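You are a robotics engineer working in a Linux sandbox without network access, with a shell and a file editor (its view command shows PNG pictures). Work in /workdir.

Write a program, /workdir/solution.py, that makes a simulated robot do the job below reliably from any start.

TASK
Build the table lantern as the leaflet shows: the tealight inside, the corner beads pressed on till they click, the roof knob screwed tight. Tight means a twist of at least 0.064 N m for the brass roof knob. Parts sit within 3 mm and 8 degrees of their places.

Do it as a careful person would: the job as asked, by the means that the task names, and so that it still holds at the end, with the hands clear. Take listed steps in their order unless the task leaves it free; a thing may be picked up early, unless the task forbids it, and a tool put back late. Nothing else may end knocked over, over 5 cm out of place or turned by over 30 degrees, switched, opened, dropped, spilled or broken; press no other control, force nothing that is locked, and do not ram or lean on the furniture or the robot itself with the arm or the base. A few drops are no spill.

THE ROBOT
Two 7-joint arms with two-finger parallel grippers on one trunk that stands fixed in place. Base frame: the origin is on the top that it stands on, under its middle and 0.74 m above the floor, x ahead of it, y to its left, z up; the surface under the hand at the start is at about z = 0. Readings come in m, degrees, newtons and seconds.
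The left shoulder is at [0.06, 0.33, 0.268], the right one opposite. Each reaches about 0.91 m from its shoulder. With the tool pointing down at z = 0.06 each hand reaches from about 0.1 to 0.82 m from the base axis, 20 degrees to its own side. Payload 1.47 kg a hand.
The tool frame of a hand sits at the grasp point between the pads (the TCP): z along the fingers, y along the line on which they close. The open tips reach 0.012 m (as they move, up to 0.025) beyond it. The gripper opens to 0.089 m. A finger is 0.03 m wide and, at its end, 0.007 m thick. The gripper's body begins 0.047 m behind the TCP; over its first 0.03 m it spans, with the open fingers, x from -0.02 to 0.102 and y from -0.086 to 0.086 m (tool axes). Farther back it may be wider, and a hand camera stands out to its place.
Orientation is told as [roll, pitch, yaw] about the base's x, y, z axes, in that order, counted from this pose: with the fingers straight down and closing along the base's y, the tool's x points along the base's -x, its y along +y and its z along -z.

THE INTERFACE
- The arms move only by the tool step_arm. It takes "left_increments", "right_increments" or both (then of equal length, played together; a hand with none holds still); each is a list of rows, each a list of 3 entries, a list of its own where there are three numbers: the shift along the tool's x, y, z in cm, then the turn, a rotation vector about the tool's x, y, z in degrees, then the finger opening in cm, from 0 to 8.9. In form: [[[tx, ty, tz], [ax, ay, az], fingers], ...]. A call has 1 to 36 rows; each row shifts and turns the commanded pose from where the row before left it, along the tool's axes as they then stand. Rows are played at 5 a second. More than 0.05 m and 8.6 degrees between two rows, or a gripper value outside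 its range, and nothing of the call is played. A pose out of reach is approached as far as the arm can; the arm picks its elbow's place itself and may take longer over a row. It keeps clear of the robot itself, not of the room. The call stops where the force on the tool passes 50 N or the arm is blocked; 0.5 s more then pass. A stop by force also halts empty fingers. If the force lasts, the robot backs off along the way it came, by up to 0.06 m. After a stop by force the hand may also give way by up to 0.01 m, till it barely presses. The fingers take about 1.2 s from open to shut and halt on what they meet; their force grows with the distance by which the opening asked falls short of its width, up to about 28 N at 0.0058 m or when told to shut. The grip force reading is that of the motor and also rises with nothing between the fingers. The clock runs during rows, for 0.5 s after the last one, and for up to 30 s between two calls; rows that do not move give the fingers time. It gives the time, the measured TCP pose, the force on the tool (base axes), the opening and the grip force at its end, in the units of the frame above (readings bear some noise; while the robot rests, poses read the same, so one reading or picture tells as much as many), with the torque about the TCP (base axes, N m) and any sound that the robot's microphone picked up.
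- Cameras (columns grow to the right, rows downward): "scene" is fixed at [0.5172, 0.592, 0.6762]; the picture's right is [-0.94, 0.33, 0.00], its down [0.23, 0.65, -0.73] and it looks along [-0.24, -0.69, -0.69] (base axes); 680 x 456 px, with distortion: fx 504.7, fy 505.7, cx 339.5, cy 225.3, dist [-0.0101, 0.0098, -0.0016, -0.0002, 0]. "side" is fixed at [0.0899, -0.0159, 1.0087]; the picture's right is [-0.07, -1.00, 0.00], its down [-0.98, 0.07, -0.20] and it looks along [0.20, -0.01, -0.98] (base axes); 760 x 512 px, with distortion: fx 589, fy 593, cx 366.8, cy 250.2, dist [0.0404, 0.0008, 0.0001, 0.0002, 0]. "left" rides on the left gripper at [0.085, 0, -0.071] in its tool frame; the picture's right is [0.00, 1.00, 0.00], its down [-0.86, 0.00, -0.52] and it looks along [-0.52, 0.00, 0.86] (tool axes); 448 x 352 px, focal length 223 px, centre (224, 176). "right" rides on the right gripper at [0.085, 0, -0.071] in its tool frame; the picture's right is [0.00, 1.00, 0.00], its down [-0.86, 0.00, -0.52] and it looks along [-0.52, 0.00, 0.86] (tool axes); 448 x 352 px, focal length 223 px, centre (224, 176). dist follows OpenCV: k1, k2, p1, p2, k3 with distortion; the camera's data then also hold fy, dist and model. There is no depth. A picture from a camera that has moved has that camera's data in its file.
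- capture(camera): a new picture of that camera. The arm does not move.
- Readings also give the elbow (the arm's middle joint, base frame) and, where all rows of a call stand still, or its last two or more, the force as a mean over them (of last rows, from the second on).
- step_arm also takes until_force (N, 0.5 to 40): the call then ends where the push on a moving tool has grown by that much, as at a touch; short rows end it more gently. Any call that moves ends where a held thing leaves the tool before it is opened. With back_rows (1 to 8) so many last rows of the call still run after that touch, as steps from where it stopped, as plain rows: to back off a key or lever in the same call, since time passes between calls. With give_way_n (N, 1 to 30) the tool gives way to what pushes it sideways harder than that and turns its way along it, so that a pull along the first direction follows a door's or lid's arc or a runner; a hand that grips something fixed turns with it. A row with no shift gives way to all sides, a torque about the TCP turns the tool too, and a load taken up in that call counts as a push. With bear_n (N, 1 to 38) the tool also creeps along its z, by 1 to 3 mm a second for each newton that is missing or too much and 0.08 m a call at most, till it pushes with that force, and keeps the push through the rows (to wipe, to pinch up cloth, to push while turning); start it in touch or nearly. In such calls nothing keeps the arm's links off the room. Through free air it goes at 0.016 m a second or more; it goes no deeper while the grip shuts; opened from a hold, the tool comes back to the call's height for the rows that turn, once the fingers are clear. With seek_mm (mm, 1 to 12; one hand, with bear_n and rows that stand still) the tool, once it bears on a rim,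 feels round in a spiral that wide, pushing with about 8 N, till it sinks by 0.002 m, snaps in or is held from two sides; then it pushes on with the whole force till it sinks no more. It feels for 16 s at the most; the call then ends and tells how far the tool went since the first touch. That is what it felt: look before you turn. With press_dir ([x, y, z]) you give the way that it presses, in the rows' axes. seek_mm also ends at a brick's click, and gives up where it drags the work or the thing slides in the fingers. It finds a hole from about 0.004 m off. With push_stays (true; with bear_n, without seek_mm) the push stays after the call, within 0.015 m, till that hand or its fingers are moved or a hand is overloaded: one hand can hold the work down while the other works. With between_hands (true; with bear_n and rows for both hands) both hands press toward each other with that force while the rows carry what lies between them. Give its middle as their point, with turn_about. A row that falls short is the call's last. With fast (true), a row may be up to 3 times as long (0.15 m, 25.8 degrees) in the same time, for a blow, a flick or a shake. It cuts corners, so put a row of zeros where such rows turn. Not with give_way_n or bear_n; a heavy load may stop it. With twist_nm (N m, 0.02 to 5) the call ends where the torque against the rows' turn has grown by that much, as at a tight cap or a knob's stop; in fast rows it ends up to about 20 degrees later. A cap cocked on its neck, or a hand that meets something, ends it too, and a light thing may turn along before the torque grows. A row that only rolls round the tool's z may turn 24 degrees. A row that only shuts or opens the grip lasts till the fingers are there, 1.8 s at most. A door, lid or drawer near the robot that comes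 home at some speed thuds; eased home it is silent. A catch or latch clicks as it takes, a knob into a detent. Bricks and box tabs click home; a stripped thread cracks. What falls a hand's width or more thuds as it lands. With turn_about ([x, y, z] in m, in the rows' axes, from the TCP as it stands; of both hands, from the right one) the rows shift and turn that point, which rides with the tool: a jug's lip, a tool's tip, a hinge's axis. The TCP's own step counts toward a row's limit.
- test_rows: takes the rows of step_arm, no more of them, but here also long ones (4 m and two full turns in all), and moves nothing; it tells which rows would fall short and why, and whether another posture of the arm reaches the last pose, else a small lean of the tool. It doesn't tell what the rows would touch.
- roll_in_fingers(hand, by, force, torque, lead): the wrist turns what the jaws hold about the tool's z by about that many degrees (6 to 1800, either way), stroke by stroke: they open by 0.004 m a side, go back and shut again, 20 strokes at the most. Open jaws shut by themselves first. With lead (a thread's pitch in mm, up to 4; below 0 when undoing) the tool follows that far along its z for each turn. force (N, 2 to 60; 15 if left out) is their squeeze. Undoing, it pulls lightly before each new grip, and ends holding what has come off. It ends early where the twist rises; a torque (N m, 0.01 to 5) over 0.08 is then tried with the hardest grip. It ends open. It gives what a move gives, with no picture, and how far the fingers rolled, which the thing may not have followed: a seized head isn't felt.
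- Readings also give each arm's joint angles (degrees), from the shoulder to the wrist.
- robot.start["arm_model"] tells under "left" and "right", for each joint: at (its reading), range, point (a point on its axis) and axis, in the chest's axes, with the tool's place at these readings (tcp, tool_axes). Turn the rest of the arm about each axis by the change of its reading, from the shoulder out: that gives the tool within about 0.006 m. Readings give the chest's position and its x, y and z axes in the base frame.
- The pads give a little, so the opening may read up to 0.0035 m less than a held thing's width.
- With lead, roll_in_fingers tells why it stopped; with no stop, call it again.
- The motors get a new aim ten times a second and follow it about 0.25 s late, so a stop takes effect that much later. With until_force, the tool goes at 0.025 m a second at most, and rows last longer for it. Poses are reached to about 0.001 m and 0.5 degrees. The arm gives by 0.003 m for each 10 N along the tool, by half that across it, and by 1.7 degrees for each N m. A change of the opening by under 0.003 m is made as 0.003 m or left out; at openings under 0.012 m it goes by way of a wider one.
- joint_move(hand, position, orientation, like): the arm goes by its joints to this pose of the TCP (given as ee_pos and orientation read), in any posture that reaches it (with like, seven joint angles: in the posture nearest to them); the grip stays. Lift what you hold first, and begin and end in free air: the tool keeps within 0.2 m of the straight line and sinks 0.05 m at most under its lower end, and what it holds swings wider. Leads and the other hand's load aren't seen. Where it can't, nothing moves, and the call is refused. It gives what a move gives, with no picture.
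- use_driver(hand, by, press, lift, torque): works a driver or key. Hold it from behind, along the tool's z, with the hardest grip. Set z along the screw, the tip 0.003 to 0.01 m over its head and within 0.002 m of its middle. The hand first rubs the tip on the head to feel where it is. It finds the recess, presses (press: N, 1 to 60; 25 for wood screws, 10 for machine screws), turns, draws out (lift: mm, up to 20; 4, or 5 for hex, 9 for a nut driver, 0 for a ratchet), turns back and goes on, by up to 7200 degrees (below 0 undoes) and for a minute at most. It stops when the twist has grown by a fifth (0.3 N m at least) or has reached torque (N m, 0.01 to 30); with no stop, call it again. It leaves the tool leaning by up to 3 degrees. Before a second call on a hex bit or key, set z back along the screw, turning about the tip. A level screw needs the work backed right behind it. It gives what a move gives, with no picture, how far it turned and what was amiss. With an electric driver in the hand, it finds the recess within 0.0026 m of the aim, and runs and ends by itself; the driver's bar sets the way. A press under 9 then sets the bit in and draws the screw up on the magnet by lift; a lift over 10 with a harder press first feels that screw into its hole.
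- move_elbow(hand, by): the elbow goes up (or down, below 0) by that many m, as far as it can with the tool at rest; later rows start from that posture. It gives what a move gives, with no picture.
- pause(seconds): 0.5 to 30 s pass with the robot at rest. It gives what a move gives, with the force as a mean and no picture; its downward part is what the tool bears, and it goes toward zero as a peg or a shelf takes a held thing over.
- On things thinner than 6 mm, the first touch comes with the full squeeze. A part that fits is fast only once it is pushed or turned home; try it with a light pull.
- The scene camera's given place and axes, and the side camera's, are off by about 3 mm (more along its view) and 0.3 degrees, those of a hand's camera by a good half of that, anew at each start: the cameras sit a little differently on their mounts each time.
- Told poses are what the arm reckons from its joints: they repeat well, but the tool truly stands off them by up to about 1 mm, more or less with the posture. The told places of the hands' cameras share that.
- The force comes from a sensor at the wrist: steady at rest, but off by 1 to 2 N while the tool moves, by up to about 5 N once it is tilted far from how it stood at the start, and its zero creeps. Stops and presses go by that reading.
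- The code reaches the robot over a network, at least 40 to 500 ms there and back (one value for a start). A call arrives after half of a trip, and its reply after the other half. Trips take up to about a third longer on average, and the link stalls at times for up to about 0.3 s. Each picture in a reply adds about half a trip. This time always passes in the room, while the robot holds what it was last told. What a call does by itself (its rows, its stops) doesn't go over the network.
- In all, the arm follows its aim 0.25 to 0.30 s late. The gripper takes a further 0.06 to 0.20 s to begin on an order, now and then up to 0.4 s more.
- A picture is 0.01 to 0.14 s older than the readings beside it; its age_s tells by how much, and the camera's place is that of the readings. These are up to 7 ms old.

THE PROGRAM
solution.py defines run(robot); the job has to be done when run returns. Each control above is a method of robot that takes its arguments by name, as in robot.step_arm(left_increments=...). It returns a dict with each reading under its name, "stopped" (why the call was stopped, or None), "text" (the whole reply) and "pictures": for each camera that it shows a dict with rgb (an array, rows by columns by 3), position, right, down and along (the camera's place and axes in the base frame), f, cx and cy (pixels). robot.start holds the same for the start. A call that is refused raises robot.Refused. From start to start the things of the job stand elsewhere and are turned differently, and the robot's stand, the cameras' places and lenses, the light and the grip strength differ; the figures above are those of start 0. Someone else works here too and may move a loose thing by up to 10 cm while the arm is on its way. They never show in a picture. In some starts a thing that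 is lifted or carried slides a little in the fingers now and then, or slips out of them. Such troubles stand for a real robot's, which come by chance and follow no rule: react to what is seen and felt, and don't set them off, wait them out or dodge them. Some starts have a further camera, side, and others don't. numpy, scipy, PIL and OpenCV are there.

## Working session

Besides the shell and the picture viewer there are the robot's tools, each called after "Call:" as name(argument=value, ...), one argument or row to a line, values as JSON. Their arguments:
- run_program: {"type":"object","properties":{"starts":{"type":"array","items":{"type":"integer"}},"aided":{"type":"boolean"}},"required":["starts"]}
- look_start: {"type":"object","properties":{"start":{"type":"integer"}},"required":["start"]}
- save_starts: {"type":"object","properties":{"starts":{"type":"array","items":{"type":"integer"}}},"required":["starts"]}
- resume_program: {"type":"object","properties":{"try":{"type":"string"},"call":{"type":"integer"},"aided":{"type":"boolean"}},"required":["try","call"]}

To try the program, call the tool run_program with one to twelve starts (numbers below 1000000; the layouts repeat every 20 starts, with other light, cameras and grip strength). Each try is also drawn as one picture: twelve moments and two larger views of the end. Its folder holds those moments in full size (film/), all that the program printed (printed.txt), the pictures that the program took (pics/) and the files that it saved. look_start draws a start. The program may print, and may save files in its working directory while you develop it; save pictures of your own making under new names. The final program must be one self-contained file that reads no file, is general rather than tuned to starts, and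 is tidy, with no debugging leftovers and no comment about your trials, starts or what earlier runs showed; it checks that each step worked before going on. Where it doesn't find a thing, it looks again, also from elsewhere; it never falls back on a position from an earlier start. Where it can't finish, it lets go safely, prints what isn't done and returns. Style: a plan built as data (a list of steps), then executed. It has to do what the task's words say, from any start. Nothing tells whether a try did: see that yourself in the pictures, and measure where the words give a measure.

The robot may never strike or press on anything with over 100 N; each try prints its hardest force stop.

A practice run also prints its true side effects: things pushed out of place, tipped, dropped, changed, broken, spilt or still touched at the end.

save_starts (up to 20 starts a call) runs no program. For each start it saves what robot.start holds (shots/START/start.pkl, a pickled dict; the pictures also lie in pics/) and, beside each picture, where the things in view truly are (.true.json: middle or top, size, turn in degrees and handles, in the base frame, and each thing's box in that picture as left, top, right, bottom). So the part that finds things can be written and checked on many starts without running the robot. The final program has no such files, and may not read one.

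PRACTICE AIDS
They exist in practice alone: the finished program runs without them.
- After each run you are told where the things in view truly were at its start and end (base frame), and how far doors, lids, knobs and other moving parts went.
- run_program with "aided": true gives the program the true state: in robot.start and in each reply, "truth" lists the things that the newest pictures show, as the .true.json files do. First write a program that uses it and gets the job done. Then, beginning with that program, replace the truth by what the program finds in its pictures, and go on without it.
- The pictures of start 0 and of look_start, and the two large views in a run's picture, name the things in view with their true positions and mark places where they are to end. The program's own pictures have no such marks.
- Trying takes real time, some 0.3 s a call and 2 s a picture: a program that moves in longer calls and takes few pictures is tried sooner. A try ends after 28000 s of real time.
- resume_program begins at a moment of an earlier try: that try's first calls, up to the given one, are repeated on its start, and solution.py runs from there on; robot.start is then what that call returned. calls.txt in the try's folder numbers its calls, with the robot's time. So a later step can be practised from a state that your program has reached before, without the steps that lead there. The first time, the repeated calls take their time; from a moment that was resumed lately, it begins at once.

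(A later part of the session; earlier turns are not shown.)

```bash
cd /workdir && cat src/e_find.py src/f_bench.py
```

```text
# ---------------------------------------------------------------- finding by colour

CELL, RIM = 3.0, 80
GRID = lattice(np.arange(-60 - RIM * CELL, 720 + RIM * CELL, CELL),
               np.arange(-700 - RIM * CELL, 460 + RIM * CELL, CELL), 0)
GRID = GRID.reshape(-1, len(set(GRID[:, 0])), 3)
PLACES = GRID[RIM:-RIM, RIM:-RIM]


def shares(layers, points):
    """For each place on the table, the share of the points that fall on set cells of their layers."""
    rows, columns = PLACES.shape[:2]
    total = np.zeros((rows, columns), np.uint8)
    for (x, y), layer in zip(np.rint(points[:, :2] / CELL).astype(int) + RIM, layers):
        total += layer[y:y + rows, x:x + columns]
    return total.astype(np.float32) / len(points)


def likeness(kind, views):
    """For each place the turn at which the pictures show the kind's signs best, and how well.

    Felt that any picture shows through the part speaks against it.
    """
    @functools.cache
    def seen(view, z):
        return view.colours[view.spots(GRID + (z + kind.rest) * UP)]

    @functools.cache
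    def layer(view, z, colours, wanted):
        return np.uint8((seen(view, z) > 0) & ((seen(view, z) & bits_of(colours) > 0) == wanted))

    def share(view, yaw, points, colours, wanted=True):
        return shares([layer(view, round(z), colours, wanted) for z in points[:, 2]], points @ rz(yaw).T)

    body, results = kind.signs[0][0], []
    for yaw in kind.turns:
        scores = [np.prod([share(view, yaw, *sign) / np.maximum(share(view, yaw, sign[0], "any"), .8)
                           for sign in kind.signs], 0) for view in views]
        sightings = sum(share(view, yaw, body, "any") for view in views)
        see_through = np.max([share(view, yaw, body, "felt") for view in views], 0)
        results.append((np.max(scores, 0) + sum(scores) / np.maximum(sightings, 1)) / 2 * (1 - see_through))
    return np.take(kind.turns, np.argmax(results, 0)), np.max(results, 0)


def candidates(kind, views, most):
    """The poses at which the pictures show the kind's colours best, each with its likeness."""
    yaws, scores = (a.ravel() for a in likeness(kind, views))
    places = PLACES.reshape(-1, 3) + kind.rest * UP
    for _ in range(most):
        best = scores.argmax()
        if scores[best] < .2:
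            return
        distance = np.linalg.norm(places - places[best], axis=1)
        weight = np.maximum(scores - .85 * scores[best], 0) * (distance < 10)
        yield upright(*(weight @ places / weight.sum()), yaws[best]), scores[best]
        scores[distance < 22] = 0


def evidence(kind, view, known):
    """For each pixel how much it speaks for a part: a patch of its colours, not too wide, that no known thing explains."""
    own = np.uint8(view.colours & bits_of(kind.signs[0][1]) > 0)
    if kind.motif:
        cv2.drawContours(own, cv2.findContours(own, cv2.RETR_EXTERNAL, cv2.CHAIN_APPROX_NONE)[0], -1, 1, cv2.FILLED)
    width = max(kind.grip.width, 2 * np.median(kind.solid[0, 4])) * view.focal / view.camera.p[2]
    wide = cv2.morphologyEx(own, cv2.MORPH_OPEN, np.ones((int(2.5 * width) | 1,) * 2))
    felt, explained = view.colours & bits_of("felt") > own, view.covered(known[heights(known)[1] > 15]) | (wide > 0)
    speaks = np.select([felt, view.colours == 0, explained], [-1, 0, (1 if kind.vivid else .3) * own - .15], 1.5 * own - .5)
    return cv2.GaussianBlur(speaks, (0, 0), .8)


def colouring(kind, pose, views, blinds):
    """How far the pictures show a part's colours where it would be, from 0 to 1."""
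    points, colours = pose.at(kind.filling), kind.signs[0][1]
    own, pale = (np.concatenate([view.shows(points[view.sees(points, blinds)], names)[0] for view in views] + [[0]]).mean()
                 for names in (colours, colours + " wood white"))
    return min(pale, .5 + 2 * own)


def tumbles(kind, views, known, most):
    """The poses, in any stance, in which a part covers the most evidence. A swarm of guesses climbs to them."""
    maps, chance = [evidence(kind, view, known) for view in views], np.random.default_rng(0)
    body = kind.filling - kind.middle
    faces = np.prod(np.ptp(kind.body, axis=0) + 3) / (np.ptp(kind.body, axis=0) + 3)

    def score(places, turns):
        points, total = places[:, None] + body @ turns.swapaxes(1, 2), 0
        for view, layer in zip(views, maps):
            sight = (places - view.camera.p)[:, None] @ turns
            area = abs(sight[:, 0]) @ faces / np.maximum(np.linalg.norm(sight, axis=(1, 2)), 100) ** 3
            total += layer[view.spots(points)].mean(1) * area * view.camera.p[2] ** 2 / faces.max()
        return total / len(views) - .02 * np.maximum(-points[..., 2].min(1), 0)

    room = np.vstack([TABLE + z * UP for z in (5, 18, 35, 60, 95, 128)])
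    weight = np.maximum(sum(layer[view.spots(room)] for view, layer in zip(views, maps)), 1e-2) ** 3
    resting = chance.choice([rz(yaw) for yaw in range(90)], 4000) @ chance.choice(Rotation.create_group("O").as_matrix(), 4000)
    turns = np.concatenate([resting, Rotation.random(4000, random_state=0).as_matrix()])
    places = chance.choice(room, 8000, p=weight / weight.sum()) - (turns @ chance.choice(body, 8000)[..., None])[..., 0]
    scores = score(places, turns)
    for size in np.geomspace(1, .06, 120):
        keep = np.argsort(-scores)[:600]
        places, turns, scores = places[keep], turns[keep], scores[keep]
        steps = size * chance.normal(size=(600, 6)) * chance.random((600, 1))
        trial = places + 14 * steps[:, :3], Rotation.from_rotvec(.6 * steps[:, 3:]).as_matrix() @ turns
        gain = score(*trial) - scores
        for now, then in zip((places, turns, scores), (*trial, scores + gain)):
            now[gain > 0] = then[gain > 0]
    for _ in range(most):
        best = scores.argmax()
        if scores[best] > .05:
            yield Pose(places[best], turns[best] if kind.symmetry else None) @ Pose(-kind.middle)
        scores[np.linalg.norm(places - places[best], axis=1) < 8 + np.ptp(kind.body) / 5] = 0


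def groove_turn(view, post):
    """The quarter turn that makes a post's -x and -y the sides that show a notch in its top."""
    side = np.vstack([lattice((-8.6, -7), (-.9, .9), 100), lattice(-7.5, (-5.5, 5.5), 100)])
    colours = view.samples(post.at([side @ rz(turn).T for turn in (0, 90, 180, 270)]))
    plain = colours[:, 4:].mean(1, keepdims=True)
    notch = np.sort(np.linalg.norm(colours[:, :4] - plain, axis=2))[:, 2:].mean(1) / np.linalg.norm(plain, axis=(1, 2))
    return 90 * np.argmax(notch + np.roll(notch, -1))


HOLE_AXES = np.array([rz(bearing) @ rot((0, tilt, 0)) for tilt in range(0, 121, 8) for bearing in range(0, 360, 8)])


def hole_way(views, part):
    """The way in which a ball's dark hole faces, or None if no picture shows it."""
    flat = part.kind.radius - 1.5
    middle, dark, seen = part.pose.at(part.kind.middle), 0, 0
    for view in views:
        light = view.samples(middle + np.vstack([on_ring(.8, flat, 4), on_ring(4, flat, 8)]) @ HOLE_AXES.swapaxes(1, 2))
        light = light.sum(2) + 30
        weight = np.clip(3 * HOLE_AXES[:, :, 2] @ (view.camera.p - middle) / norm(view.camera.p - middle) - .9, 0, 1)
        dark, seen = dark + weight * (1 - light[:, :4].mean(1) / np.sort(light[:, 4:])[:, 1]), seen + weight
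    score = dark / np.maximum(seen, 1)
    return HOLE_AXES[np.argmax(score), :, 2] if np.max(score) > .2 else None


def as_it_lies(kind, pose, views):
    """The part that fills a shape, with what the pictures tell about which way up it is."""
    if kind.radius:
        part = Part(kind, Pose(pose.at(kind.middle) - kind.middle))
        return replace(part, hole=hole_way(views, part))
    if kind.motif and pose.lean > 15:
        spots = [[kind.motif, vec(*kind.motif) * (-1, 1, 1)]]
        pose = max((pose, kind.turned(pose, (0, 180, 0))),
                   key=lambda pose: sum(view.samples(pose.at(spots)).min(2).sum() for view in views))
    return Part(kind, pose if pose.lean > 2 else upright(*pose.p, pose.yaw))


# ---------------------------------------------------------------- what is where

TRAVEL, LOOKOUT = 260.0, 380.0
ARM_FOOT = np.concatenate([column(64, (0, 12)), column(56, (0, 330))])
WALL = box((730, 760), (-900, 900), (0, 900))
FIXTURES = np.concatenate([box((-300, 900), (-900, 900), (-20, 0)), WALL, column(50, (0, 70)),
                           box((-110, 60), (-28, 28), (70, 105)), box((-120, 25), (-22, 22), (105, 500)),
                           placed(ARM_FOOT, upright(60, 330)), placed(ARM_FOOT, upright(60, -330))])
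SHOULDERS = np.concatenate([placed(column(100, (0, 400)), upright(60, y)) for y in (330, -330)])


def standing(kind, pose):
    return upright(*pose.p[:2], kind.rest, pose.yaw if kind.symmetry else 0)


class Bench:
    """The parts on the table, and the lantern with what is built into it, in its own frame."""

    def __init__(self):
        self.views, self.loose, self.homes, self.lantern = [], [], {}, None
        self.built = [Part(BASE, Pose())]

    def solid(self, without=None):
        lantern = [placed(solid_of(self.built), self.lantern)] if self.lantern else []
        return np.concatenate([FIXTURES, solid_of([part for part in self.loose if part is not without])] + lantern)

    def lantern_edges(self, eye):
        edges = edges_of([part for part in self.built if part.kind in (BASE, POST, FRAME)], self.built)(eye)
        return edges[~hidden(edges[:, 0], eye, grown(solid_of(self.built), -.6))]

    def find(self, kind, views, count=1, enough=.3):
        """The likeliest parts of a kind in the pictures, apart from the things that are known."""
        known, found = grown(self.solid()[1:], 3), []
        for pose, likeness in candidates(kind, views, count + 10):
            if not inside(pose.at([(0, 0, 5)]), known).any() and len(found) < count + 3:
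                pose, share = max((fit(kind.edges_in_rack, pose.nudged((0, 0, 0, *turn)), [view],
                                       (4, 4, 0, kind.lean, 0, 5)) for view in views for turn in kind.stances),
                                  key=lambda result: result[1])
                found.append((likeness * share, Part(kind, standing(kind, pose))))
        found.sort(key=lambda result: -result[0])
        return [part for score, part in found[:count] if score > enough]

    def locate(self, kind, views, guesses, enough):
        """The likeliest part of a kind that may lie anywhere and any way round, or None."""
        known, best = self.solid()[1:], None
        guesses = [*guesses, *(part.pose for part in self.find(kind, views, enough=.2))]
        plain = [(guess.nudged((0, 0, 0, *turn)), (4, 4, 1, kind.lean, .3, 5), .15)
                 for guess in guesses if guess.lean < 8 for turn in kind.stances]
        tumbled = [(kind.turned(kind.turned(guess, turn), (180 * (guess.lean > 90), 0, 0)), (4, 4, 4, 5, 5, 5), 0)
                   for guess in (*guesses, *tumbles(kind, views, grown(known, 2), 5)) for turn in kind.alike]
        for guess, spread, bonus in plain + tumbled:
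            seeing = [view for view in views if view.sees(guess.at(kind.filling), grown(known, -2)).mean() > .5]
            if len(seeing) > len(views) // 4:
                spread = vec(*spread) * np.repeat((1, kind.symmetry > 0), 3)
                pose, share = fit(kind.edges_at(guess), guess, seeing, spread, (6, 4, 3, 2, 1.5), grown(known, -.6))
                merit = share * (1 + bonus) * min(1, .3 + colouring(kind, pose, seeing, grown(known, -2)))
                if merit > enough and inside(pose.at(kind.body), grown(self.solid(), -2)).mean() < .1:
                    best, enough = as_it_lies(kind, pose, seeing), merit
        return best

    def cluttered(self, points):
        """Which points no survey picture shows against bare felt."""
        return ~np.any([view.shows(points, "felt")[0] for view in self.views], 0)

    def clutter(self, tool, opening, below):
        """How many corners of the gripper, of those below a height, are not over bare felt."""
        points = tool.at(hull(opening))
        return self.cluttered(points[points[:, 2] < below]).sum()

    def free_spots(self):
        """Places on the bare felt, the roomiest first."""
        spots = lattice(np.arange(200, 480, 20), np.arange(-520, 280, 20), 0)
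        known, room = self.solid()[1:], np.zeros(len(spots))
        for radius in range(10, 100, 10):
            points = (spots[:, None] + on_ring(radius, 3)).reshape(-1, 3)
            free = ~(self.cluttered(points) | inside(points, grown(known, 5))).reshape(len(spots), -1).any(1)
            room[free & (room == radius - 10)] = radius
        return [(spots[k], room[k]) for k in np.argsort(-room, kind="stable")]


# ---------------------------------------------------------------- choosing grips

RAILS = 1.3    # the gap between finger tips that roll a ball, in its radii
MEETING_HEIGHT = 230.0
MEETING_PLACES = lattice((280, 400), (-130, 0, 130), MEETING_HEIGHT)


def twins(kind, pose):
    """The poses in which a part looks the same as in this one."""
    return [pose @ upright(0, 0, 0, turn) for turn in range(0, 360, kind.symmetry or 30)]


def holds(part, grip):
    """The poses of the tool, in a part's frame, in which it can hold the part without touching what that lies on."""
    lies = part.pose.p[2] < MEETING_HEIGHT - 40
    down = -np.sign(part.pose.R[2]) * (np.arange(3) == np.argmax(abs(part.pose.R[2]))) * lies
    ends = np.concatenate([corners(block) for block in fingers(grip.width)])
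    for tilt, twin, turn in itertools.product(grip.tilts, twins(part.kind, Pose()), grip.turns):
        aside = 8 + .75 * grip.inset
        rise = (16 - aside) * np.sin(np.radians(abs(tilt))) + grip.inset * np.cos(np.radians(tilt))
        lean = Pose(R=rot((0, tilt, 0))) @ Pose((aside * np.sign(tilt), 0, grip.inset - tip_reach(grip.width)))
        hold = twin @ tool_down(*grip.tips, turn).shifted(rise * UP) @ lean
        yield hold.shifted(down * min(0, 1 + max(part.kind.body @ down) - max(hold.at(ends) @ down)))


def nearest_hold(part, grip, tool):
    seen = part.pose.inverse() @ tool
    return max(holds(part, grip), key=lambda hold: np.sum(seen.R * hold.R) - norm(seen.p - hold.p) / 1000)


def way_out(tool):
    """The steepest way along the pads, in which the fingers go to a part and draw it out."""
    way = UP - tool.R[2, 1] * tool.R[:, 1]
    return way / norm(way)


def room_for(tool, solid, obstacles):
    """The gap between a solid that rides on the tool and the obstacles that rise beside it."""
    solid = placed(solid, tool)
    near = np.linalg.norm((obstacles[:, 0] - tool.p)[:, :2], axis=1) < 230 + np.linalg.norm(obstacles[:, 4], axis=1)
    return gap(solid, obstacles[near & (heights(obstacles)[1] > heights(solid)[0].min() + 3)])


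def effort(hand, tool, opening, obstacles):
    """How awkward it is to come down from the height of travel to a pose; infinite if it can't be done."""
    margin = min(hand.margin(tool), hand.margin(tool.at_height(TRAVEL)))
    wrist = hand.wrist(tool)
    if margin < 0 or abs(wrist) > 152 or tilt_of(tool) > 63 or any(tool.near(pose, 25, 8) for pose in hand.barred):
        return np.inf
    room = room_for(tool, gripper(opening), np.concatenate([obstacles, SHOULDERS]))
    if room < 2.5 or heights(placed(gripper(opening)[len(fingers(opening)):], tool))[0].min() < 14:
        return np.inf
    from_other_arm = norm((tool.p - hand.shoulder * (1, -1, 1))[:2])
    return (.015 * max(0, 50 - margin) ** 2 + .4 * max(0, 14 - room) ** 2 + max(0, 250 - from_other_arm)
            + .2 * max(0, abs(wrist) - 120) + .02 * abs(wrist - hand.joints[6]))


def best_seating(hand, kind, hold, seat, obstacles):
    """The least effort with which a hand can bring a part to its seat, and the tool's pose there."""
    return least((effort(hand, twin @ hold, kind.grip.opening, obstacles), twin @ hold) for twin in twins(kind, seat))


def best_meeting(bench, giver, taker, load, seat):
    """The effort, and the poses of both tools, with which a part best changes hands so that it can be fitted."""
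    kind, obstacles, options = load.kind, bench.solid(), [(np.inf, None, None)]
    given, body = load.pose.inverse(), gripper(load.grip.opening)
    for hold in holds(Part(kind, Pose()), replace(kind.grip, tilts=(0,))):
        if gap(placed(gripper(kind.grip.opening), hold), placed(body, given)) > 4:
            onward = min(best_seating(taker, kind, hold, seat, obstacles)[0], np.inf if kind.motif else 300)
            apart = np.cross(UP, given.R[:, 2]) / norm(given.R[:2, 2]) * tilt_of(given)
            for place, yaw, share in itertools.product(MEETING_PLACES, range(0, 360, 20), (.35, .5)):
                pose = Pose(place, rz(yaw) @ rot(share * apart))
                give, take = pose @ given, pose @ hold
                if giver.sign * (take.R - give.R)[1, 2] > .8 * norm((take.R - give.R)[:, 2]):
                    cost = effort(giver, give, load.grip.opening, obstacles) + effort(taker, take, kind.grip.opening, obstacles)
                    options.append((cost + onward + max(0, 130 - norm((place - bench.lantern.p)[:2])) / 4, give, take))
    return least(options)


def pick_options(bench, hands, part, grips):
    """Effort, hand, grip and hold for each way to pick a part up, the easiest first."""
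    obstacles, options = bench.solid(without=part), []
    for grip, (rank, hand) in itertools.product(grips, enumerate(hands)):
        for hold in holds(part, grip):
            tool = part.pose @ hold
            cost = effort(hand, tool, grip.opening, obstacles)
            if cost < np.inf:
                cost += .5 * bench.clutter(tool, grip.opening, 200) + 1.5 * tilt_of(tool) + 12 * rank
                cost += 60 * hidden(tool.at([(0, 0, PAD)]), tool.at(CAMERA), obstacles[1:])[0]
                options.append((cost, hand, grip, hold))
    return sorted(options, key=lambda option: option[0])


def best_carry(bench, hands, part, seat):
    """Effort, hand, grip and hold with which a part best goes straight to its seat."""
    obstacles, best = bench.solid(without=part), (np.inf,)
    for cost, hand, grip, hold in pick_options(bench, hands, part, [part.kind.grip] * (part.hole is None))[:40]:
        if cost < best[0]:
            best = least([best, (cost + best_seating(hand, part.kind, hold, seat, obstacles)[0], hand, grip, hold)])
    return best


def best_relay(bench, hands, part, seat=None):
    """Effort, hand, grip and hold with which a part is best picked up, to be put down or handed over."""
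    kind, best = part.kind, (np.inf,)
    for cost, hand, grip, hold in pick_options(bench, hands, part, (replace(kind.grip, tilts=TILTS), *kind.spares))[:12]:
        if seat and grip in kind.spares and cost < best[0]:
            taker = next(other for other in hands if other is not hand)
            cost += min(best_meeting(bench, hand, taker, Load(kind, hold.inverse(), grip=grip), seat)[0], 500)
        best = least([best, (cost, hand, grip, hold)])
    return best


def handier_end(bench, hands, post):
    """Either end of a lying post can count as its top; gives the pose in which it is easier to pick up."""
    others = copy.copy(bench)
    others.loose = [part for part in bench.loose if part is not post]
    return min(post.pose, POST.turned(post.pose, (180, 0, 0)), key=lambda pose: best_relay(others, hands, Part(POST, pose))[0])


def seat_effort(bench, hands, kind, seat, without):
    """The least effort with which any hand in any hold can bring a part to a seat in the lantern."""
    part, obstacles = Part(kind, bench.lantern @ seat), bench.solid(without)
    return min(effort(hand, part.pose @ hold, kind.grip.opening, obstacles)
               for hold in holds(part, kind.grip) for hand in hands)


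def best_stroke(bench, hand, part):
    """Where the finger tips start and end that roll a ball till its hole is underneath; None if there is no room."""
    radius, obstacles, strokes = part.kind.radius, bench.solid(without=part), []
    above_middle = radius * np.sqrt(1 - RAILS ** 2 / 4)
    for bearing in range(0, 360, 15):
        ahead, across = rz(bearing).T[:2]
        angle = np.arctan2(part.hole @ ahead, -part.hole[2]) % (2 * np.pi)
        track = part.pose.p + np.linspace(radius + 6, (angle + 2) * radius, 6)[:, None] * ahead + 3 * UP
        if angle < 3.4 and abs(part.hole @ across) < .16 and not inside(track, grown(obstacles[1:], radius)).any():
            start = part.pose.p - angle * above_middle / 2 * ahead + (radius + above_middle + tip_reach(RAILS * radius)) * UP
            end = start + angle * (radius + above_middle) * ahead
            for yaw in (bearing, bearing + 180):
                tools = [tool_down(*place, yaw) for place in (start, end)]
                cost = sum(effort(hand, tool, RAILS * radius, obstacles) for tool in tools)
                strokes.append((cost + 150 * abs(part.hole @ across) + 4 * bench.cluttered(track).sum(), tools))
    _, tools = least([(np.inf, None)] + strokes)
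    return tools if part.pose.p[2] < 5 else None


def clearing_shift(bench, hands, parts, seat):
    """The shift of the lantern over bare felt after which one of the parts best gets to a seat, or None."""
    trial, options = copy.copy(bench), [(np.inf, None)]
    others, stand = grown(np.concatenate([FIXTURES[1:], solid_of(bench.loose)]), 3), bench.solid()[1:]
    for distance, bearing in itertools.product((30, 60, 100), range(0, 360, 30)):
        shift = rz(bearing) @ (distance, 0, 0)
        swept = np.vstack([bench.lantern.at(on_square(72, 3, 8)) + share * shift for share in (.3, .6, 1)])
        if not inside(swept, others).any() and bench.cluttered(swept[~inside(swept, grown(stand, 25))]).sum() < 3:
            trial.lantern = bench.lantern.shifted(shift)
            cramped = sum(max(0, 270 - norm((trial.lantern.p - hand.shoulder)[:2])) for hand in hands)
            options.append((min(best_relay(trial, hands, part)[0] for part in parts) + cramped + .4 * distance
                            + seat_effort(trial, hands, parts[0].kind, seat, parts[0]), shift))
    return least(options)[1]
```

```bash
cd /workdir && sed -n 1,345p src/g_job.py
```

```text
# ---------------------------------------------------------------- the work

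HOVER, GENTLY, GUARD = 100.0, 4.0, 6.0
SURVEY = {"left": (130, -100), "right": (-20, -250, -480)}
NUDGES = ((0, 0), (0, 0), (.9, 0), (-.9, 0), (0, .9), (0, -.9), (0, 0))
TIGHT = .064


class Job:
    """The robot at the bench. One hand works while the other waits at its side."""

    def __init__(self, robot):
        self.hands = [Hand(robot, side) for side in ("right", "left")]
        self.bench = Bench()

    @property
    def hand(self):
        return self.hands[0]

    @property
    def held(self):
        return self.hand.held

    # ------------------------------------------------ moving

    def go(self, *way, **options):
        """Moves all the way; the last stretch gets a second try, as the arm drifts and feels touches that are none."""
        hand = self.hand
        stopped = hand.move(*way, **options)
        if way and (stopped and "until_force" in options or not stopped and not hand.pose.near(way[-1], 3, 1.5)):
            self.check_grip()
            stopped = hand.move(way[-1], **options)
        self.check_grip()
        if stopped or (way and not hand.pose.near(way[-1], 4, 2)):
            raise Trouble(stopped or "the arm fell short")

    def check_grip(self):
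        if self.held and self.hand.width < self.held.grip.width - 2:
            raise Trouble(f"the {self.held.kind.name} has left the fingers")

    def aloft(self, pose):
        """A pose raised to the height of travel; a load goes no higher than it needs to clear the lantern."""
        height = TRAVEL
        if self.held:
            hanging = pose.p[2] - heights(placed(self.held.solid, pose))[0].min()
            height = heights(solid_of(self.bench.built))[1].max() + 22 + max(hanging, tip_reach(0))
        return pose.at_height(max(pose.p[2], height))

    def route(self, goal):
        """The way up, across and round the shoulder to a pose over the goal; a load goes round the open lantern."""
        hand, obstacles, lantern = self.hand, self.bench.solid(), self.bench.lantern
        load = np.concatenate([gripper(hand.grip), solid_of([self.held] if self.held else [])])
        start, end = self.aloft(hand.aim), self.aloft(goal)
        a, b = (hand.polar(pose, hand.wrist(pose)) for pose in (start, end))
        bearing, height = np.clip((a[1] + b[1]) / 2, -50, 50), max(a[2], b[2])
        middle = [hand.from_polar(min((a[0] + b[0]) / 2, 380), bearing, height, c[3] + bearing - c[1], *c[4:])
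                  for c in (a, (a + b) / 2, b)]
        ways = [[start, end]] * int(abs(a[1] - b[1]) < 40) + [[start, middle[1], end], [start, middle[0], middle[2], end]]
        if self.held:
            sides = [hand.from_polar(norm(out[:2]), heading(out), height, b[3] + heading(out) - b[1], *b[4:])
                     for out in lantern.at(on_ring(140, 0, 8)) - hand.shoulder]
            sides = [side for side in sides if effort(hand, side, hand.grip, obstacles) < 15]
            ways += [[*way[:-1], side, end] for way in ways[:2] for side in sides]

        def merit(way):
            poses = [pose for pose in hand.path(way, 24) if pose.p[2] >= min(start.p[2], end.p[2]) - 1]
            over = sum(max(0, 110 - norm((pose.p - lantern.p)[:2])) for pose in poses) if self.held else 0
            return min([20] + [room_for(pose, load, obstacles) for pose in poses]) - over / 40 - len(poses) / 20

        return max(ways, key=merit)

    def reaches(self, goal):
        """Asks the robot whether the hand can get to a pose; if not, it is left out of all plans."""
        if not self.hand.reaches(self.route(goal) + [goal]):
            self.hand.barred.append(goal)
        return goal not in self.hand.barred

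    def travel(self, goal, grip=None):
        """Goes to a pose, and down to it with care."""
        hand, grip = self.hand, None if self.held else grip
        if not hand.aim.at_height(0).near(goal.at_height(0), 15, 10):
            start, *way = self.route(goal)
            self.go(start)
            self.go(*way, grip=grip)
            if hand.elbow[2] < 400 and hand.margin(way[-1]) > 60:
                hand.do("move_elbow", by=.3)
                self.go(way[-1])
        self.go(goal, grip=grip, **({"until_force": GUARD} if goal.p[2] < hand.aim.p[2] - 1 else {}))

    def rise(self):
        """Goes up to the height of travel, by a step aside where the other arm is in the way."""
        hand = self.hand
        top, aside = hand.aim.at_height(max(hand.aim.p[2], TRAVEL)), vec(25, 25 * hand.sign, 0)
        hand.move(top, until_force=25)
        if hand.pose.p[2] < top.p[2] - 10:
            hand.move(hand.aim.shifted(aside), top.shifted(aside), until_force=GUARD)

    def park(self):
        self.travel(tool_down(140, 640 * self.hand.sign, LOOKOUT, 160 * self.hand.sign))

    def use(self, hand):
        if hand is not self.hand:
            self.park()
            self.hands.reverse()

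    # ------------------------------------------------ looking

    def survey(self, variant=0):
        """Pictures of the whole table; each variant is taken from other places."""
        x, turn = ((320, 0), (230, 30), (400, -30))[variant % 3]
        views = []
        for hand in list(self.hands):
            self.use(hand)
            for y in SURVEY[hand.side]:
                self.travel(tool_down(x, y, LOOKOUT, (90 + turn) * hand.sign), OPEN)
                views.append(hand.look())
        self.bench.views = views
        return views

    def look_over(self, place):
        """Pictures of a place from high above, from two sides."""
        hand = self.hand
        out = place - hand.shoulder
        for wrist in (-60, 60):
            yaw = heading(out) + hand.sign * (wrist + 180)
            self.travel(hand.from_polar(np.clip(norm(out[:2]), 220, 560), heading(out), 40, yaw, 0, 0, 0), OPEN)
            yield hand.look()

    def outlooks(self, last_seen=None):
        """Sets of pictures: round where a thing was last seen, then of the whole table from ever other places."""
        if last_seen is not None:
            yield list(self.look_over(last_seen))
        for variant in (1, 2, 0):
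            yield self.survey(variant)

    def look_round(self, part):
        """Close pictures of a part from all sides, by the hand that has most of them in reach."""
        bench, middle = self.bench, part.pose.at(part.kind.middle)
        obstacles, top = np.concatenate([bench.solid(), part.solid]), heights(part.solid)[1].max()
        offsets = ((60, 75), (60, 120), (0, 120), (-60, 120), (0, 200))[not part.kind.radius:]

        def places(hand):
            for wrist in (-130, -45, 45, 130):
                over = tool_down(*middle[:2], top, heading(middle - hand.shoulder) + hand.sign * (wrist + 180))
                poses = [over.nudged((back, 0, -height, 0, 0, 0)) for back, height in offsets]
                yield [pose for pose in poses
                       if effort(hand, pose, OPEN, obstacles) < 60 and not bench.clutter(pose, OPEN, 115)]

        self.use(max(self.hands, key=lambda hand: sum(min(len(poses), 2) for poses in places(hand))))
        for poses in places(self.hand):
            if pose := next(filter(self.reaches, poses), None):
                self.travel(pose, OPEN)
                yield self.hand.look()

    def search_stock(self, kind):
        """Looks from other places for a thing that the first survey has missed."""
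        for views in self.outlooks():
            for part in self.bench.find(kind, views):
                return part
        raise GiveUp(f"the {kind.name} is nowhere to be seen")

    def search(self, step, last_seen):
        """Finds a step's part wherever it has got to, and makes sure of it from close by."""
        bench, kind = self.bench, step.kind
        for views in self.outlooks(last_seen):
            seat = bench.lantern @ step.seat
            if part := bench.locate(kind, views, [seat], enough=.35):
                close = list(self.look_round(part))
                if part := bench.locate(kind, close if len(close) > 1 else views, [part.pose], enough=.5):
                    return part
        raise GiveUp(f"the {kind.name} is nowhere to be seen")

    def search_lantern(self):
        """Finds the lantern anew, by its base or by its frame, not far from where it was."""
        before = self.bench.lantern
        for views in self.outlooks(before.p):
            guesses = [upright(*pose.p[:2], 0, before.yaw + wrap(pose.yaw - before.yaw, 90))
                       for kind in (BASE, replace(FRAME, rest=POST_TOP)) for pose, _ in candidates(kind, views, 6)
                       if norm((pose.p - before.p)[:2]) < 220]
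            with contextlib.suppress(Missing):
                return self.measure_lantern(views, guesses)
        raise GiveUp("the lantern is nowhere to be seen")

    def measure(self, part, view, doubt):
        """Puts a loose part's pose right from a close picture."""
        kind, askew, blinds = part.kind, part.pose.lean > 0, grown(self.bench.solid(without=part)[1:], -.6)
        edges = kind.edges_at(part.pose)
        shifts, turns = (0, -doubt, doubt) if doubt and not askew else (0,), kind.stances[:1 if askew else None]
        spread = (1, 1, 1, .5, .5, .5) if askew else (3, 3, .2, kind.lean, .3, 4)
        pose, share = max((fit(edges, part.pose.nudged((x, y, 0, *turn)), [view], spread, (5, 3, 2, 1.5), blinds)
                           for x in shifts for y in shifts for turn in turns), key=lambda result: result[1])
        if share < .4:
            if hidden(part.pose.at(kind.body), view.camera.p, blinds).mean() > .6:
                return
            raise Missing(part)
        if kind is POST and pose.inverse().at(view.camera.p)[2] > 150:
            pose = pose @ upright(0, 0, 0, groove_turn(view, pose))
        part.pose = kind.levelled(pose) if askew else upright(*pose.p[:2], part.pose.p[2], pose.yaw if kind.symmetry else 0)

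    def measure_lantern(self, views, guesses=(), mount_spread=0):
        bench = self.bench
        held = [Part(self.held.kind, self.hand.pose @ self.held.pose)] if self.held else []
        blinds = np.concatenate([FIXTURES[1:], solid_of(bench.loose), grown(solid_of(held), 1)])
        pose, share = max((fit(bench.lantern_edges, guess, views, (3, 3, .6, .15, .15, 2), reaches, blinds, mount_spread)
                           for guess in (standing(BASE, bench.lantern), *guesses)
                           for reaches in ((4, 3, 2, 1.5), (12, 8, 5, 3, 2, 1.5))), key=lambda result: result[1])
        if share < .5:
            raise Missing(bench.built[0])
        bench.lantern = pose

    def measure_held(self, view):
        """Finds how the part lies between the pads, where it may have slid down or swung since it was taken."""
        kind, pads = self.held.kind, upright(*view.tool.at((0, 0, PAD)), view.tool.yaw)
        part = pads.inverse() @ view.tool @ self.held.taken

        def edges(eye):
            return placed(kind.edges_anywhere(part.inverse().at(eye)), part)

        spread = vec(.6, .4, 2, .2 * kind.swing, kind.swing, .25 * kind.swing)
        pads = fit(edges, pads, [view], spread * (0, 1, 0, 1, 0, 1), (2.5, 1.5))[0]
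        samples = edges(pads.inverse().at(view.camera.p))
        slips = [vec(0, 0, -slide, 0, swing, 0) for slide in range(-3, int(self.held.grip.play) + 1)
                 for swing in np.unique(np.linspace(-3.5, 3.5, 15) * kind.swing)]
        slip = max(slips, key=lambda slip: view.agreement(placed(samples, pads.nudged(slip)))
                   - .003 * abs(slip).sum() - .02 * np.count_nonzero(slip))
        pose, share = fit(edges, pads.nudged(slip), [view], spread, (2.5, 2, 1.5))
        if share > .4:
            self.held.pose = view.tool.inverse() @ pose @ part

    def check_seat(self):
        """Looks whether the part that was built in last is in its place, if need be from high above as well."""
        bench, kind = self.bench, self.bench.built[-1].kind
        seat = bench.lantern @ bench.built[-1].pose
        blinds = grown(placed(solid_of(bench.built[:-1]), bench.lantern), -.6)
        for view in itertools.chain([self.hand.look()], self.look_over(seat.p)):
            if fit(kind.edges_anywhere, seat, [view], (1, 1, .5, .3, .3, 1.5), blinds=blinds)[1] > .5:
                return
        bench.built.pop()
        raise Missing(Part(kind, seat))

    def calibrate(self, hand):
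        """Learns how a hand's camera is mounted by looking at the lantern from all round."""
        middle = self.bench.lantern.p
        low = heights(solid_of(self.bench.built))[1].max() + 45
        poses = [tool_down(*middle[:2], height, heading(middle - hand.shoulder) + hand.sign * (wrist + 180))
                 for wrist, height in ((-135, TRAVEL), (-45, low), (45, TRAVEL), (135, low))]
        if hand.calibrated or min(hand.margin(pose) for pose in poses) < 0:
            return
        self.use(hand)
        views = []
        for pose in poses:
            self.travel(pose, grip=OPEN)
            views.append(hand.look())
        self.measure_lantern(views, mount_spread=1.7)
        hand.calibrated = True

    # ------------------------------------------------ handling

    def choose(self, step, parts):
        """Puts the hand to work that best fetches one of the parts, a fallen one first; gives it, the grip and the hold."""
        bench, hands, seat = self.bench, self.hands, self.bench.lantern @ step.seat
        for _ in range(40):
            options = []
            for part in parts:
                if part.kind is POST and part.pose.lean > 60:
                    part.pose = handier_end(bench, hands, part)
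                cost, *way = best_carry(bench, hands, part, seat)
                relay = cost == np.inf or part.pose.lean > 60
                if relay and seat_effort(bench, hands, part.kind, step.seat, part) < np.inf:
                    cost, *way = best_relay(bench, hands, part, seat)
                options += [((part.pose.lean == 0, relay, cost), part, *way)] if cost < np.inf else []
            if not options:
                break
            (_, relay, _), part, hand, grip, hold = least(options)
            self.use(hand)
            goal = best_seating(hand, part.kind, hold, seat, bench.solid(without=part))[1]
            if self.reaches(part.pose @ hold) and (relay or self.reaches(goal)):
                return part, grip, hold
        raise Crowded(parts)

    def make_room(self, step, parts):
        """Slides the lantern aside, by a rod or a part on its top, till a part and its seat are within reach."""
        bench, options = self.bench, []
        self.survey()
        shift = clearing_shift(bench, self.hands, parts, step.seat)
        others = np.concatenate([FIXTURES, solid_of(bench.loose)])
        for handle in [part for part in bench.built if part.kind in (BASE, POST, FRAME, ROOF) and shift is not None]:
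            for hand, hold in itertools.product(self.hands, holds(handle, replace(handle.kind.grip, tilts=(0,)))):
                tool, opening = bench.lantern @ handle.pose @ hold, handle.kind.grip.opening
                cost = (effort(hand, tool, opening, bench.solid()) + effort(hand, tool.shifted(shift), opening, others)
                        + 20 * abs(tool.R[:, 0] @ shift) / norm(shift))
                options += [(cost, hand, opening, handle.pose @ hold)] if cost < np.inf else []
        if not options:
            raise GiveUp("moving the lantern does not bring it within reach")
        _, hand, opening, hold = least(options)
        self.use(hand)
        self.calibrate(hand)
        self.travel((bench.lantern @ hold).shifted(70 * UP), opening)
        self.measure_lantern([hand.look()])
        self.go(bench.lantern @ hold, until_force=GENTLY)
        self.go(grip=0)
        start = hand.pose
        hand.move(hand.aim.shifted(shift), until_force=15)
        bench.lantern = bench.lantern.shifted((hand.pose.p - start.p) * (1, 1, 0))
        self.go(grip=opening)
        self.go(hand.aim.shifted(70 * UP), until_force=GUARD)
        self.measure_lantern([hand.look()])

    def retrieve(self, step, last_seen=None):
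        """Finds a step's part anew. A ball whose hole shows is rolled under the finger tips, as between two rails."""
        for hand in list(self.hands):
            self.calibrate(hand)
        part = self.search(step, last_seen)
        for _ in range(5):
            if part.hole is None or not (stroke := best_stroke(self.bench, self.hand, part)):
                break
            hand, (start, end) = self.hand, stroke
            self.travel(start.shifted(15 * UP), RAILS * part.kind.radius)
            hand.move(start.shifted(-4 * UP), until_force=GENTLY, shift=4.5)
            start = hand.pose.shifted(-1.3 * UP)
            hand.move(start, end.at_height(start.p[2]), until_force=15, shift=4)
            self.go(hand.aim.shifted(30 * UP))
            part = self.search(step, (start.p + end.p) / 2)
        self.bench.loose.append(part)

    def take(self, step):
        """Picks up a part for the step."""
        bench, kind = self.bench, step.kind
        if not any(part.kind is kind for part in bench.loose):
            self.retrieve(step)
        parts = [part for part in bench.loose if part.kind is kind]
        for _ in range(4):
            part, grip, hold = self.choose(step, parts)
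            self.calibrate(self.hand)
            parts, tool = [part], part.pose @ hold
            self.hover(part, grip, tool)
            if tool.near(part.pose @ hold, 12, 8):
                break
        self.grasp(part, grip, tool)
        bench.loose.remove(part)
        bench.homes.setdefault(kind, standing(kind, part.pose))
        self.go(self.hand.aim.shifted(25 * way_out(tool)), until_force=20)
        self.go(self.aloft(self.hand.aim))
```

```bash
cd /workdir && sed -n 346,700p src/g_job.py
```

```text
    @contextlib.contextmanager
    def heading_for(self, tool):
        """If the hand meets something on its way to a pose, that pose is left out of all plans."""
        self.hand.barred.append(tool)
        yield
        self.hand.barred.remove(tool)

    def hover(self, part, grip, tool):
        with self.heading_for(tool):
            self.travel(tool.shifted(HOVER * way_out(tool)), grip.opening)
        self.measure(part, self.hand.look(), doubt=4)

    def grasp(self, part, grip, tool):
        """Goes down to a part, takes a last look and shuts the fingers on it."""
        hand, out, by_edges = self.hand, way_out(tool), grip.opening == OPEN
        tool = part.pose @ nearest_hold(part, grip, tool)
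        with self.heading_for(tool):
            self.travel(tool.shifted(HOVER * out))
            self.go(tool.shifted(8 * by_edges * out), until_force=GENTLY)
        self.measure(part, hand.look(), doubt=0)
        hold = nearest_hold(part, grip, tool)
        tool = part.pose @ hold
        if by_edges:
            hand.move(tool.shifted(6 * out), tool.shifted(-3 * out), until_force=2.5, shift=2)
        elif not hand.pose.near(tool, 1.3, .8):
            self.go(tool, until_force=GENTLY)
        hand.move(grip=(grip.width - 6) * by_edges)
        if abs(hand.width - grip.width) > 2:
            raise Missing(part)
        miss = hand.pose.inverse() @ tool
        taken = Pose(miss.p * (1, 0, 1), rot(turn_of(miss.R) * (0, 1, 0))) @ hold.inverse()
        hand.held = Load(part.kind, taken, None, grip, taken, grip == part.kind.grip and part.hole is None)

    def let_go(self, back=45 * UP):
        self.hand.held = None
        self.go(grip=self.hand.width + 17)
        self.go(self.hand.aim.shifted(back), until_force=GUARD)

    def hand_over(self, step):
        """Has the other hand take the held part in the grip in which it is fitted; tells whether that can be done."""
        (giver, taker), load = self.hands, self.held
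        while True:
            cost, give, take = best_meeting(self.bench, giver, taker, load, self.bench.lantern @ step.seat)
            if cost == np.inf:
                return False
            if not taker.reaches([take]):
                taker.barred.append(take)
            elif self.reaches(give):
                break
        self.travel(give)
        part = Part(load.kind, giver.pose @ load.pose)
        self.hands.reverse()
        try:
            self.hover(part, load.kind.grip, take)
            self.grasp(part, load.kind.grip, take)
            self.hands.reverse()
        finally:
            self.let_go(-90 * self.hand.aim.R[:, 2])
            self.use(self.hands[1])
        return True

    def lower(self, goal, force=GENTLY):
        """Lowers the held part till it touches; gives how far it then is above where the goal puts it."""
        self.hand.move(goal.shifted(-12 * UP), until_force=force, shift=4.5)
        self.check_grip()
        return self.hand.pose.p[2] - goal.p[2]

    def seating(self, step):
        """The tool's pose that brings the held part to its seat, or None."""
        bench, held = self.bench, self.held
        cost, goal = best_seating(self.hand, held.kind, held.pose.inverse(), bench.lantern @ step.seat, bench.solid())
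        return goal if cost < np.inf and held.ready else None

    def set_down(self, spot):
        """Puts the held part down at a pose."""
        self.travel((spot @ self.held.pose.inverse()).shifted(30 * UP))
        self.measure_held(self.hand.look())
        goal = spot @ self.held.pose.inverse()
        self.travel(goal.shifted(15 * UP))
        self.lower(goal)
        self.bench.loose.append(Part(self.held.kind, spot))
        self.let_go()

    def put_aside(self, step):
        """Puts the held part where it can be taken up again for its step; a panel goes back into its slot."""
        bench, held, stance, options = self.bench, self.held, Pose(), []
        lying = held.grip in held.kind.spares
        if held.kind.motif and not lying:
            _, tool = best_seating(self.hand, held.kind, held.pose.inverse(), bench.homes[held.kind], bench.solid())
            return self.set_down(tool @ held.pose)
        if lying:
            stance = min((held.kind.turned(Pose(-held.kind.middle), turn) for turn in on_ring(90, 0, 4)),
                         key=lambda pose: tilt_of(pose @ held.pose.inverse()))
        body = stance.at(held.kind.body)
        stance, radius = stance.shifted((1.5 - body[:, 2].min()) * UP), np.linalg.norm(body[:, :2], axis=1).max()
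        for spot, room in bench.free_spots()[:150:3]:
            cost, there = least((effort(self.hand, there @ stance @ held.pose.inverse(), held.grip.opening, bench.solid()),
                                 there @ stance) for there in twins(BEAD, Pose(spot)))
            if room > min(radius + 12, 55) and cost < 30 and len(options) < 5 and self.reaches(there @ held.pose.inverse()):
                way = (best_relay if lying else best_carry)(bench, self.hands, Part(held.kind, there), bench.lantern @ step.seat)
                options.append((cost + min(way[0], 600), there))
        if not options:
            raise GiveUp(f"there is no room to put the {held.kind.name} down")
        self.set_down(least(options)[1])

    def fetch(self, step):
        """Gets the step's part into a hand that can fit it, by way of the other hand or the table if need be."""
        for _ in range(5):
            if not self.held:
                self.take(step)
            while goal := self.seating(step):
                if self.reaches(goal):
                    return goal
            held = self.held
            if not (held.grip in held.kind.spares and self.hand_over(step)):
                self.put_aside(step)
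                if not held.ready:
                    self.retrieve(step, self.bench.loose.pop().pose.p)
        raise Trouble(f"found no grip on the {step.kind.name} that gets it to its place")

    def line_up(self, step, goal):
        """Hovers over the seat and measures it and the held part; gives the tool's pose that seats the part."""
        bench, above = self.bench, (step.entry - step.seat.p[2] + 22) * UP
        hosts = [part for part in bench.built if part.kind is step.host and norm((part.pose.p - step.seat.p)[:2]) < 60]
        for _ in range(3):
            self.travel(goal.shifted(above))
            view, planned = self.hand.look(), goal @ self.held.pose
            self.measure_held(view)
            self.measure_lantern([view])
            where = bench.lantern
            if hosts:
                blinds = np.concatenate([grown(bench.solid()[1:], -.6), grown(placed(self.held.solid, view.tool), 1)])
                pose, share = fit(edges_of(hosts, bench.built), where, [view], (.6, .6, .1, 0, 0, .5), (3, 2, 1.5), blinds)
                where = pose if share > .5 else where
            seat = where @ step.seat
            turn = wrap(seat.yaw - planned.yaw, step.kind.symmetry) if step.kind.symmetry else 0
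            goal, before = upright(*seat.p, planned.yaw + turn) @ self.held.pose.inverse(), goal
            if effort(self.hand, goal, self.held.grip.opening, bench.solid()) == np.inf:
                raise Trouble(f"the {step.kind.name} has to be turned or taken anew")
            if goal.near(before, 4, 2):
                break
        return goal

    def insert(self, step, goal):
        """Lowers the held part into its seat; where it lands on a rim, lifts it and tries again."""
        depth = step.entry - step.seat.p[2]
        for nudge in NUDGES:
            goal = self.line_up(step, goal).shifted(rz(self.hand.pose.yaw) @ (*nudge, 0))
            self.go(goal.shifted((depth + 5) * UP), until_force=GUARD)
            left = self.lower(goal)
            if 2 < left < depth - 3:
                left = self.lower(goal, 2 * GENTLY)
            if left <= step.slack:
                return
            self.go(goal.shifted((depth + 22) * UP), until_force=20)
        self.held.ready = False
        raise Trouble(f"the {step.kind.name} does not go in")

    def press(self, part):
        """Presses a bead with the shut fingers until it clicks, with a fresh start where it jams."""
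        hand = self.hand
        for nudge in NUDGES[1:5]:
            top = self.bench.lantern.at(part.pose.p + BEAD_HEIGHT * UP)
            goal = tool_down(*(top + (*nudge, tip_reach(0))), hand.aim.yaw)
            self.travel(goal.shifted(25 * UP), grip=0)
            hand.move(goal.shifted(-3 * UP), until_force=GENTLY, shift=4.5)
            if hand.pose.p[2] < goal.p[2] - 2:
                self.bench.built.remove(part)
                raise Missing(Part(BEAD, self.bench.lantern @ part.pose))
            for force in (12, 20, 29, 38):
                hand.move(rest=8, bear_n=force, give_way_n=2)
                if "snap" in hand.heard or (force > 12 and hand.pose.p[2] > goal.p[2] + 3):
                    break
            hand.move(rest=3, bear_n=1, give_way_n=2)
            hand.move(hand.aim.shifted(30 * UP))
            if "snap" in hand.heard:
                return
            self.measure_lantern([hand.look()])
        raise Trouble("the bead did not click")

    def tighten(self):
        """Turns the knob on in small steps while bearing on it; gives the most twist that it has held."""
        hand = self.hand
        hand.move(grip=KNOB.grip.opening, rest=4)
        idle, most = hand.twist, 0
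        hand.move(grip=0)
        for _ in range(10):
            hand.move(hand.aim.nudged((0, 0, 0, 0, 0, 2.5)), rest=4, bear_n=GENTLY)
            most = max(most, hand.twist - idle)
            if most > 1.45 * TIGHT:
                break
        hand.move(grip=KNOB.grip.opening)
        return most

    # ------------------------------------------------ the steps

    def take_stock(self, step):
        """Finds the base and the laid-out parts."""
        bench = self.bench
        for hand in self.hands:
            hand.move(hand.aim.at_height(LOOKOUT))
        self.use(self.hands[1])
        views = self.survey()
        bench.lantern = (bench.find(BASE, views) or [self.search_stock(BASE)])[0].pose
        bench.lantern = upright(*bench.lantern.p, wrap(bench.lantern.yaw, 90))
        for kind, count in STOCK:
            bench.loose += bench.find(kind, views, count)
        if not any(part.kind is RACK for part in bench.loose):
            bench.loose.append(self.search_stock(RACK))
        bench.loose += [Part(POST, rack.pose @ Pose(peg)) for rack in bench.loose if rack.kind is RACK for peg in PEGS]

    def seated(self, step):
        return next((part for part in self.bench.built if part.pose is step.seat), None)

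    def fit_part(self, step):
        if not self.seated(step):
            goal = self.fetch(step)
            self.hand.heard = ""
            self.insert(step, goal)
            self.bench.built.append(Part(step.kind, step.seat))
            self.let_go()
            if not step.kind.radius:
                self.check_seat()

    def press_on(self, step):
        self.fit_part(step)
        if "snap" not in self.hand.heard:
            self.measure_lantern([self.hand.look()])
            self.press(self.seated(step))

    def screw_on(self, step):
        """Sets the knob on its stud and turns it until it is tight."""
        self.insert(step, self.fetch(step))
        hand, self.hand.held = self.hand, None
        for _ in range(6):
            if hand.do("roll_in_fingers", by=720, force=20, torque=.08, lead=.7) and self.tighten() > 1.3 * TIGHT:
                self.bench.built.append(Part(KNOB, step.seat))
                hand.move(hand.aim.shifted(45 * UP))
                return
        raise Trouble("the knob does not get tight")

    def stand_back(self, step):
        self.park()

    # ------------------------------------------------ when a step goes wrong

    def recover(self, step, trouble):
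        """Gets the hand clear and finds what has been dropped or moved."""
        hand, bench = self.hand, self.bench
        lost = trouble.part if isinstance(trouble, Missing) else None
        if self.held and hand.width < self.held.grip.width - 2:
            lost, hand.held = Part(self.held.kind, hand.pose @ self.held.pose), None
        if not self.held:
            hand.move(grip=min(hand.width + 14, OPEN))
        self.rise()
        if lost and lost.kind is BASE:
            self.search_lantern()
        elif lost and not self.held:
            bench.loose = [part for part in bench.loose if part is not lost]
            self.retrieve(step, lost.pose.p)
        elif isinstance(trouble, Crowded):
            self.make_room(step, trouble.parts)

    def leave_off(self, step):
        """Puts back what the hand holds and draws the hand away."""
        if self.held and self.hand.width > self.held.grip.width - 2:
            self.put_aside(step)
        self.hand.held = None
        self.hand.move(grip=min(self.hand.width + 14, OPEN))
        self.rise()
        self.park()


# ---------------------------------------------------------------- the plan

@dataclass
class Step:
    """The seat is in the lantern's frame. At entry the part's underside passes the first rim that it can land on,
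    and within slack of its seat it is home. The host is the sort of part that it goes into."""
    name: str
    action: Callable
    kind: Kind = None
    seat: Pose = None
    entry: float = 0
    slack: float = 2
    host: Kind = None


STOCK = ((LEAFLET, 1), (RACK, 1), (FRAME, 1), (ROOF, 1), (RED, 1), (GREEN, 1), (BLUE, 1), (YELLOW, 1),
         (DISH, 1), (TEALIGHT, 1), (KNOB, 1), (BEAD, 4))
SIDES = ((BLUE, 0), (GREEN, 270), (YELLOW, 180), (RED, 90))

PLAN = [
    Step("find the parts", Job.take_stock),
    Step("dish into the base", Job.fit_part, DISH, upright(0, 0, 14), entry=BASE_TOP),
    Step("tealight into the dish", Job.fit_part, TEALIGHT, upright(0, 0, 16), entry=28, slack=4, host=DISH),
    *[Step(f"post {k + 1} onto its rod", Job.fit_part, POST, upright(*corner, 14, 90 * k), entry=ROD_TOP, slack=8)
      for k, corner in enumerate(CORNERS)],
    *[Step(f"{kind.name} between its posts", Job.fit_part, kind, upright(0, 0, 0, turn) @ upright(0, ROD, BASE_TOP),
           entry=POST_TOP, slack=8, host=POST) for kind, turn in SIDES],
    Step("frame onto the rods", Job.fit_part, FRAME, upright(0, 0, POST_TOP), entry=ROD_TOP),
    *[Step(f"bead {k + 1} pressed on till it clicks", Job.press_on, BEAD, upright(*corner, 123), entry=ROD_TOP, slack=5.5)
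      for k, corner in enumerate(CORNERS)],
    Step("roof onto the frame", Job.fit_part, ROOF, upright(0, 0, 116), entry=123, slack=2.5, host=FRAME),
    Step("knob screwed tight", Job.screw_on, KNOB, upright(0, 0, 170.3), entry=174, slack=1.5, host=ROOF),
    Step("hands clear", Job.stand_back),
]
TRIES = 8


def attempt(job, step, failures):
    """Does a step, and again after each trouble; tells whether it is done."""
    trouble = None
    for _ in range(TRIES):
        try:
            if trouble:
                job.recover(step, trouble)
            step.action(job, step)
            return True
        except failures as error:
            print(f"{step.name}: {error}")
            trouble = error
            if isinstance(error, GiveUp):
                break
    return False


def run(robot):
    job, failures = Job(robot), (Trouble, robot.Refused)
    for number, step in enumerate(PLAN):
        if not attempt(job, step, failures):
            print("Not done: " + "; ".join(step.name for step in PLAN[number:]))
            attempt(job, replace(step, name="let go", action=Job.leave_off), failures)
            return
    print("The lantern is built.")
```

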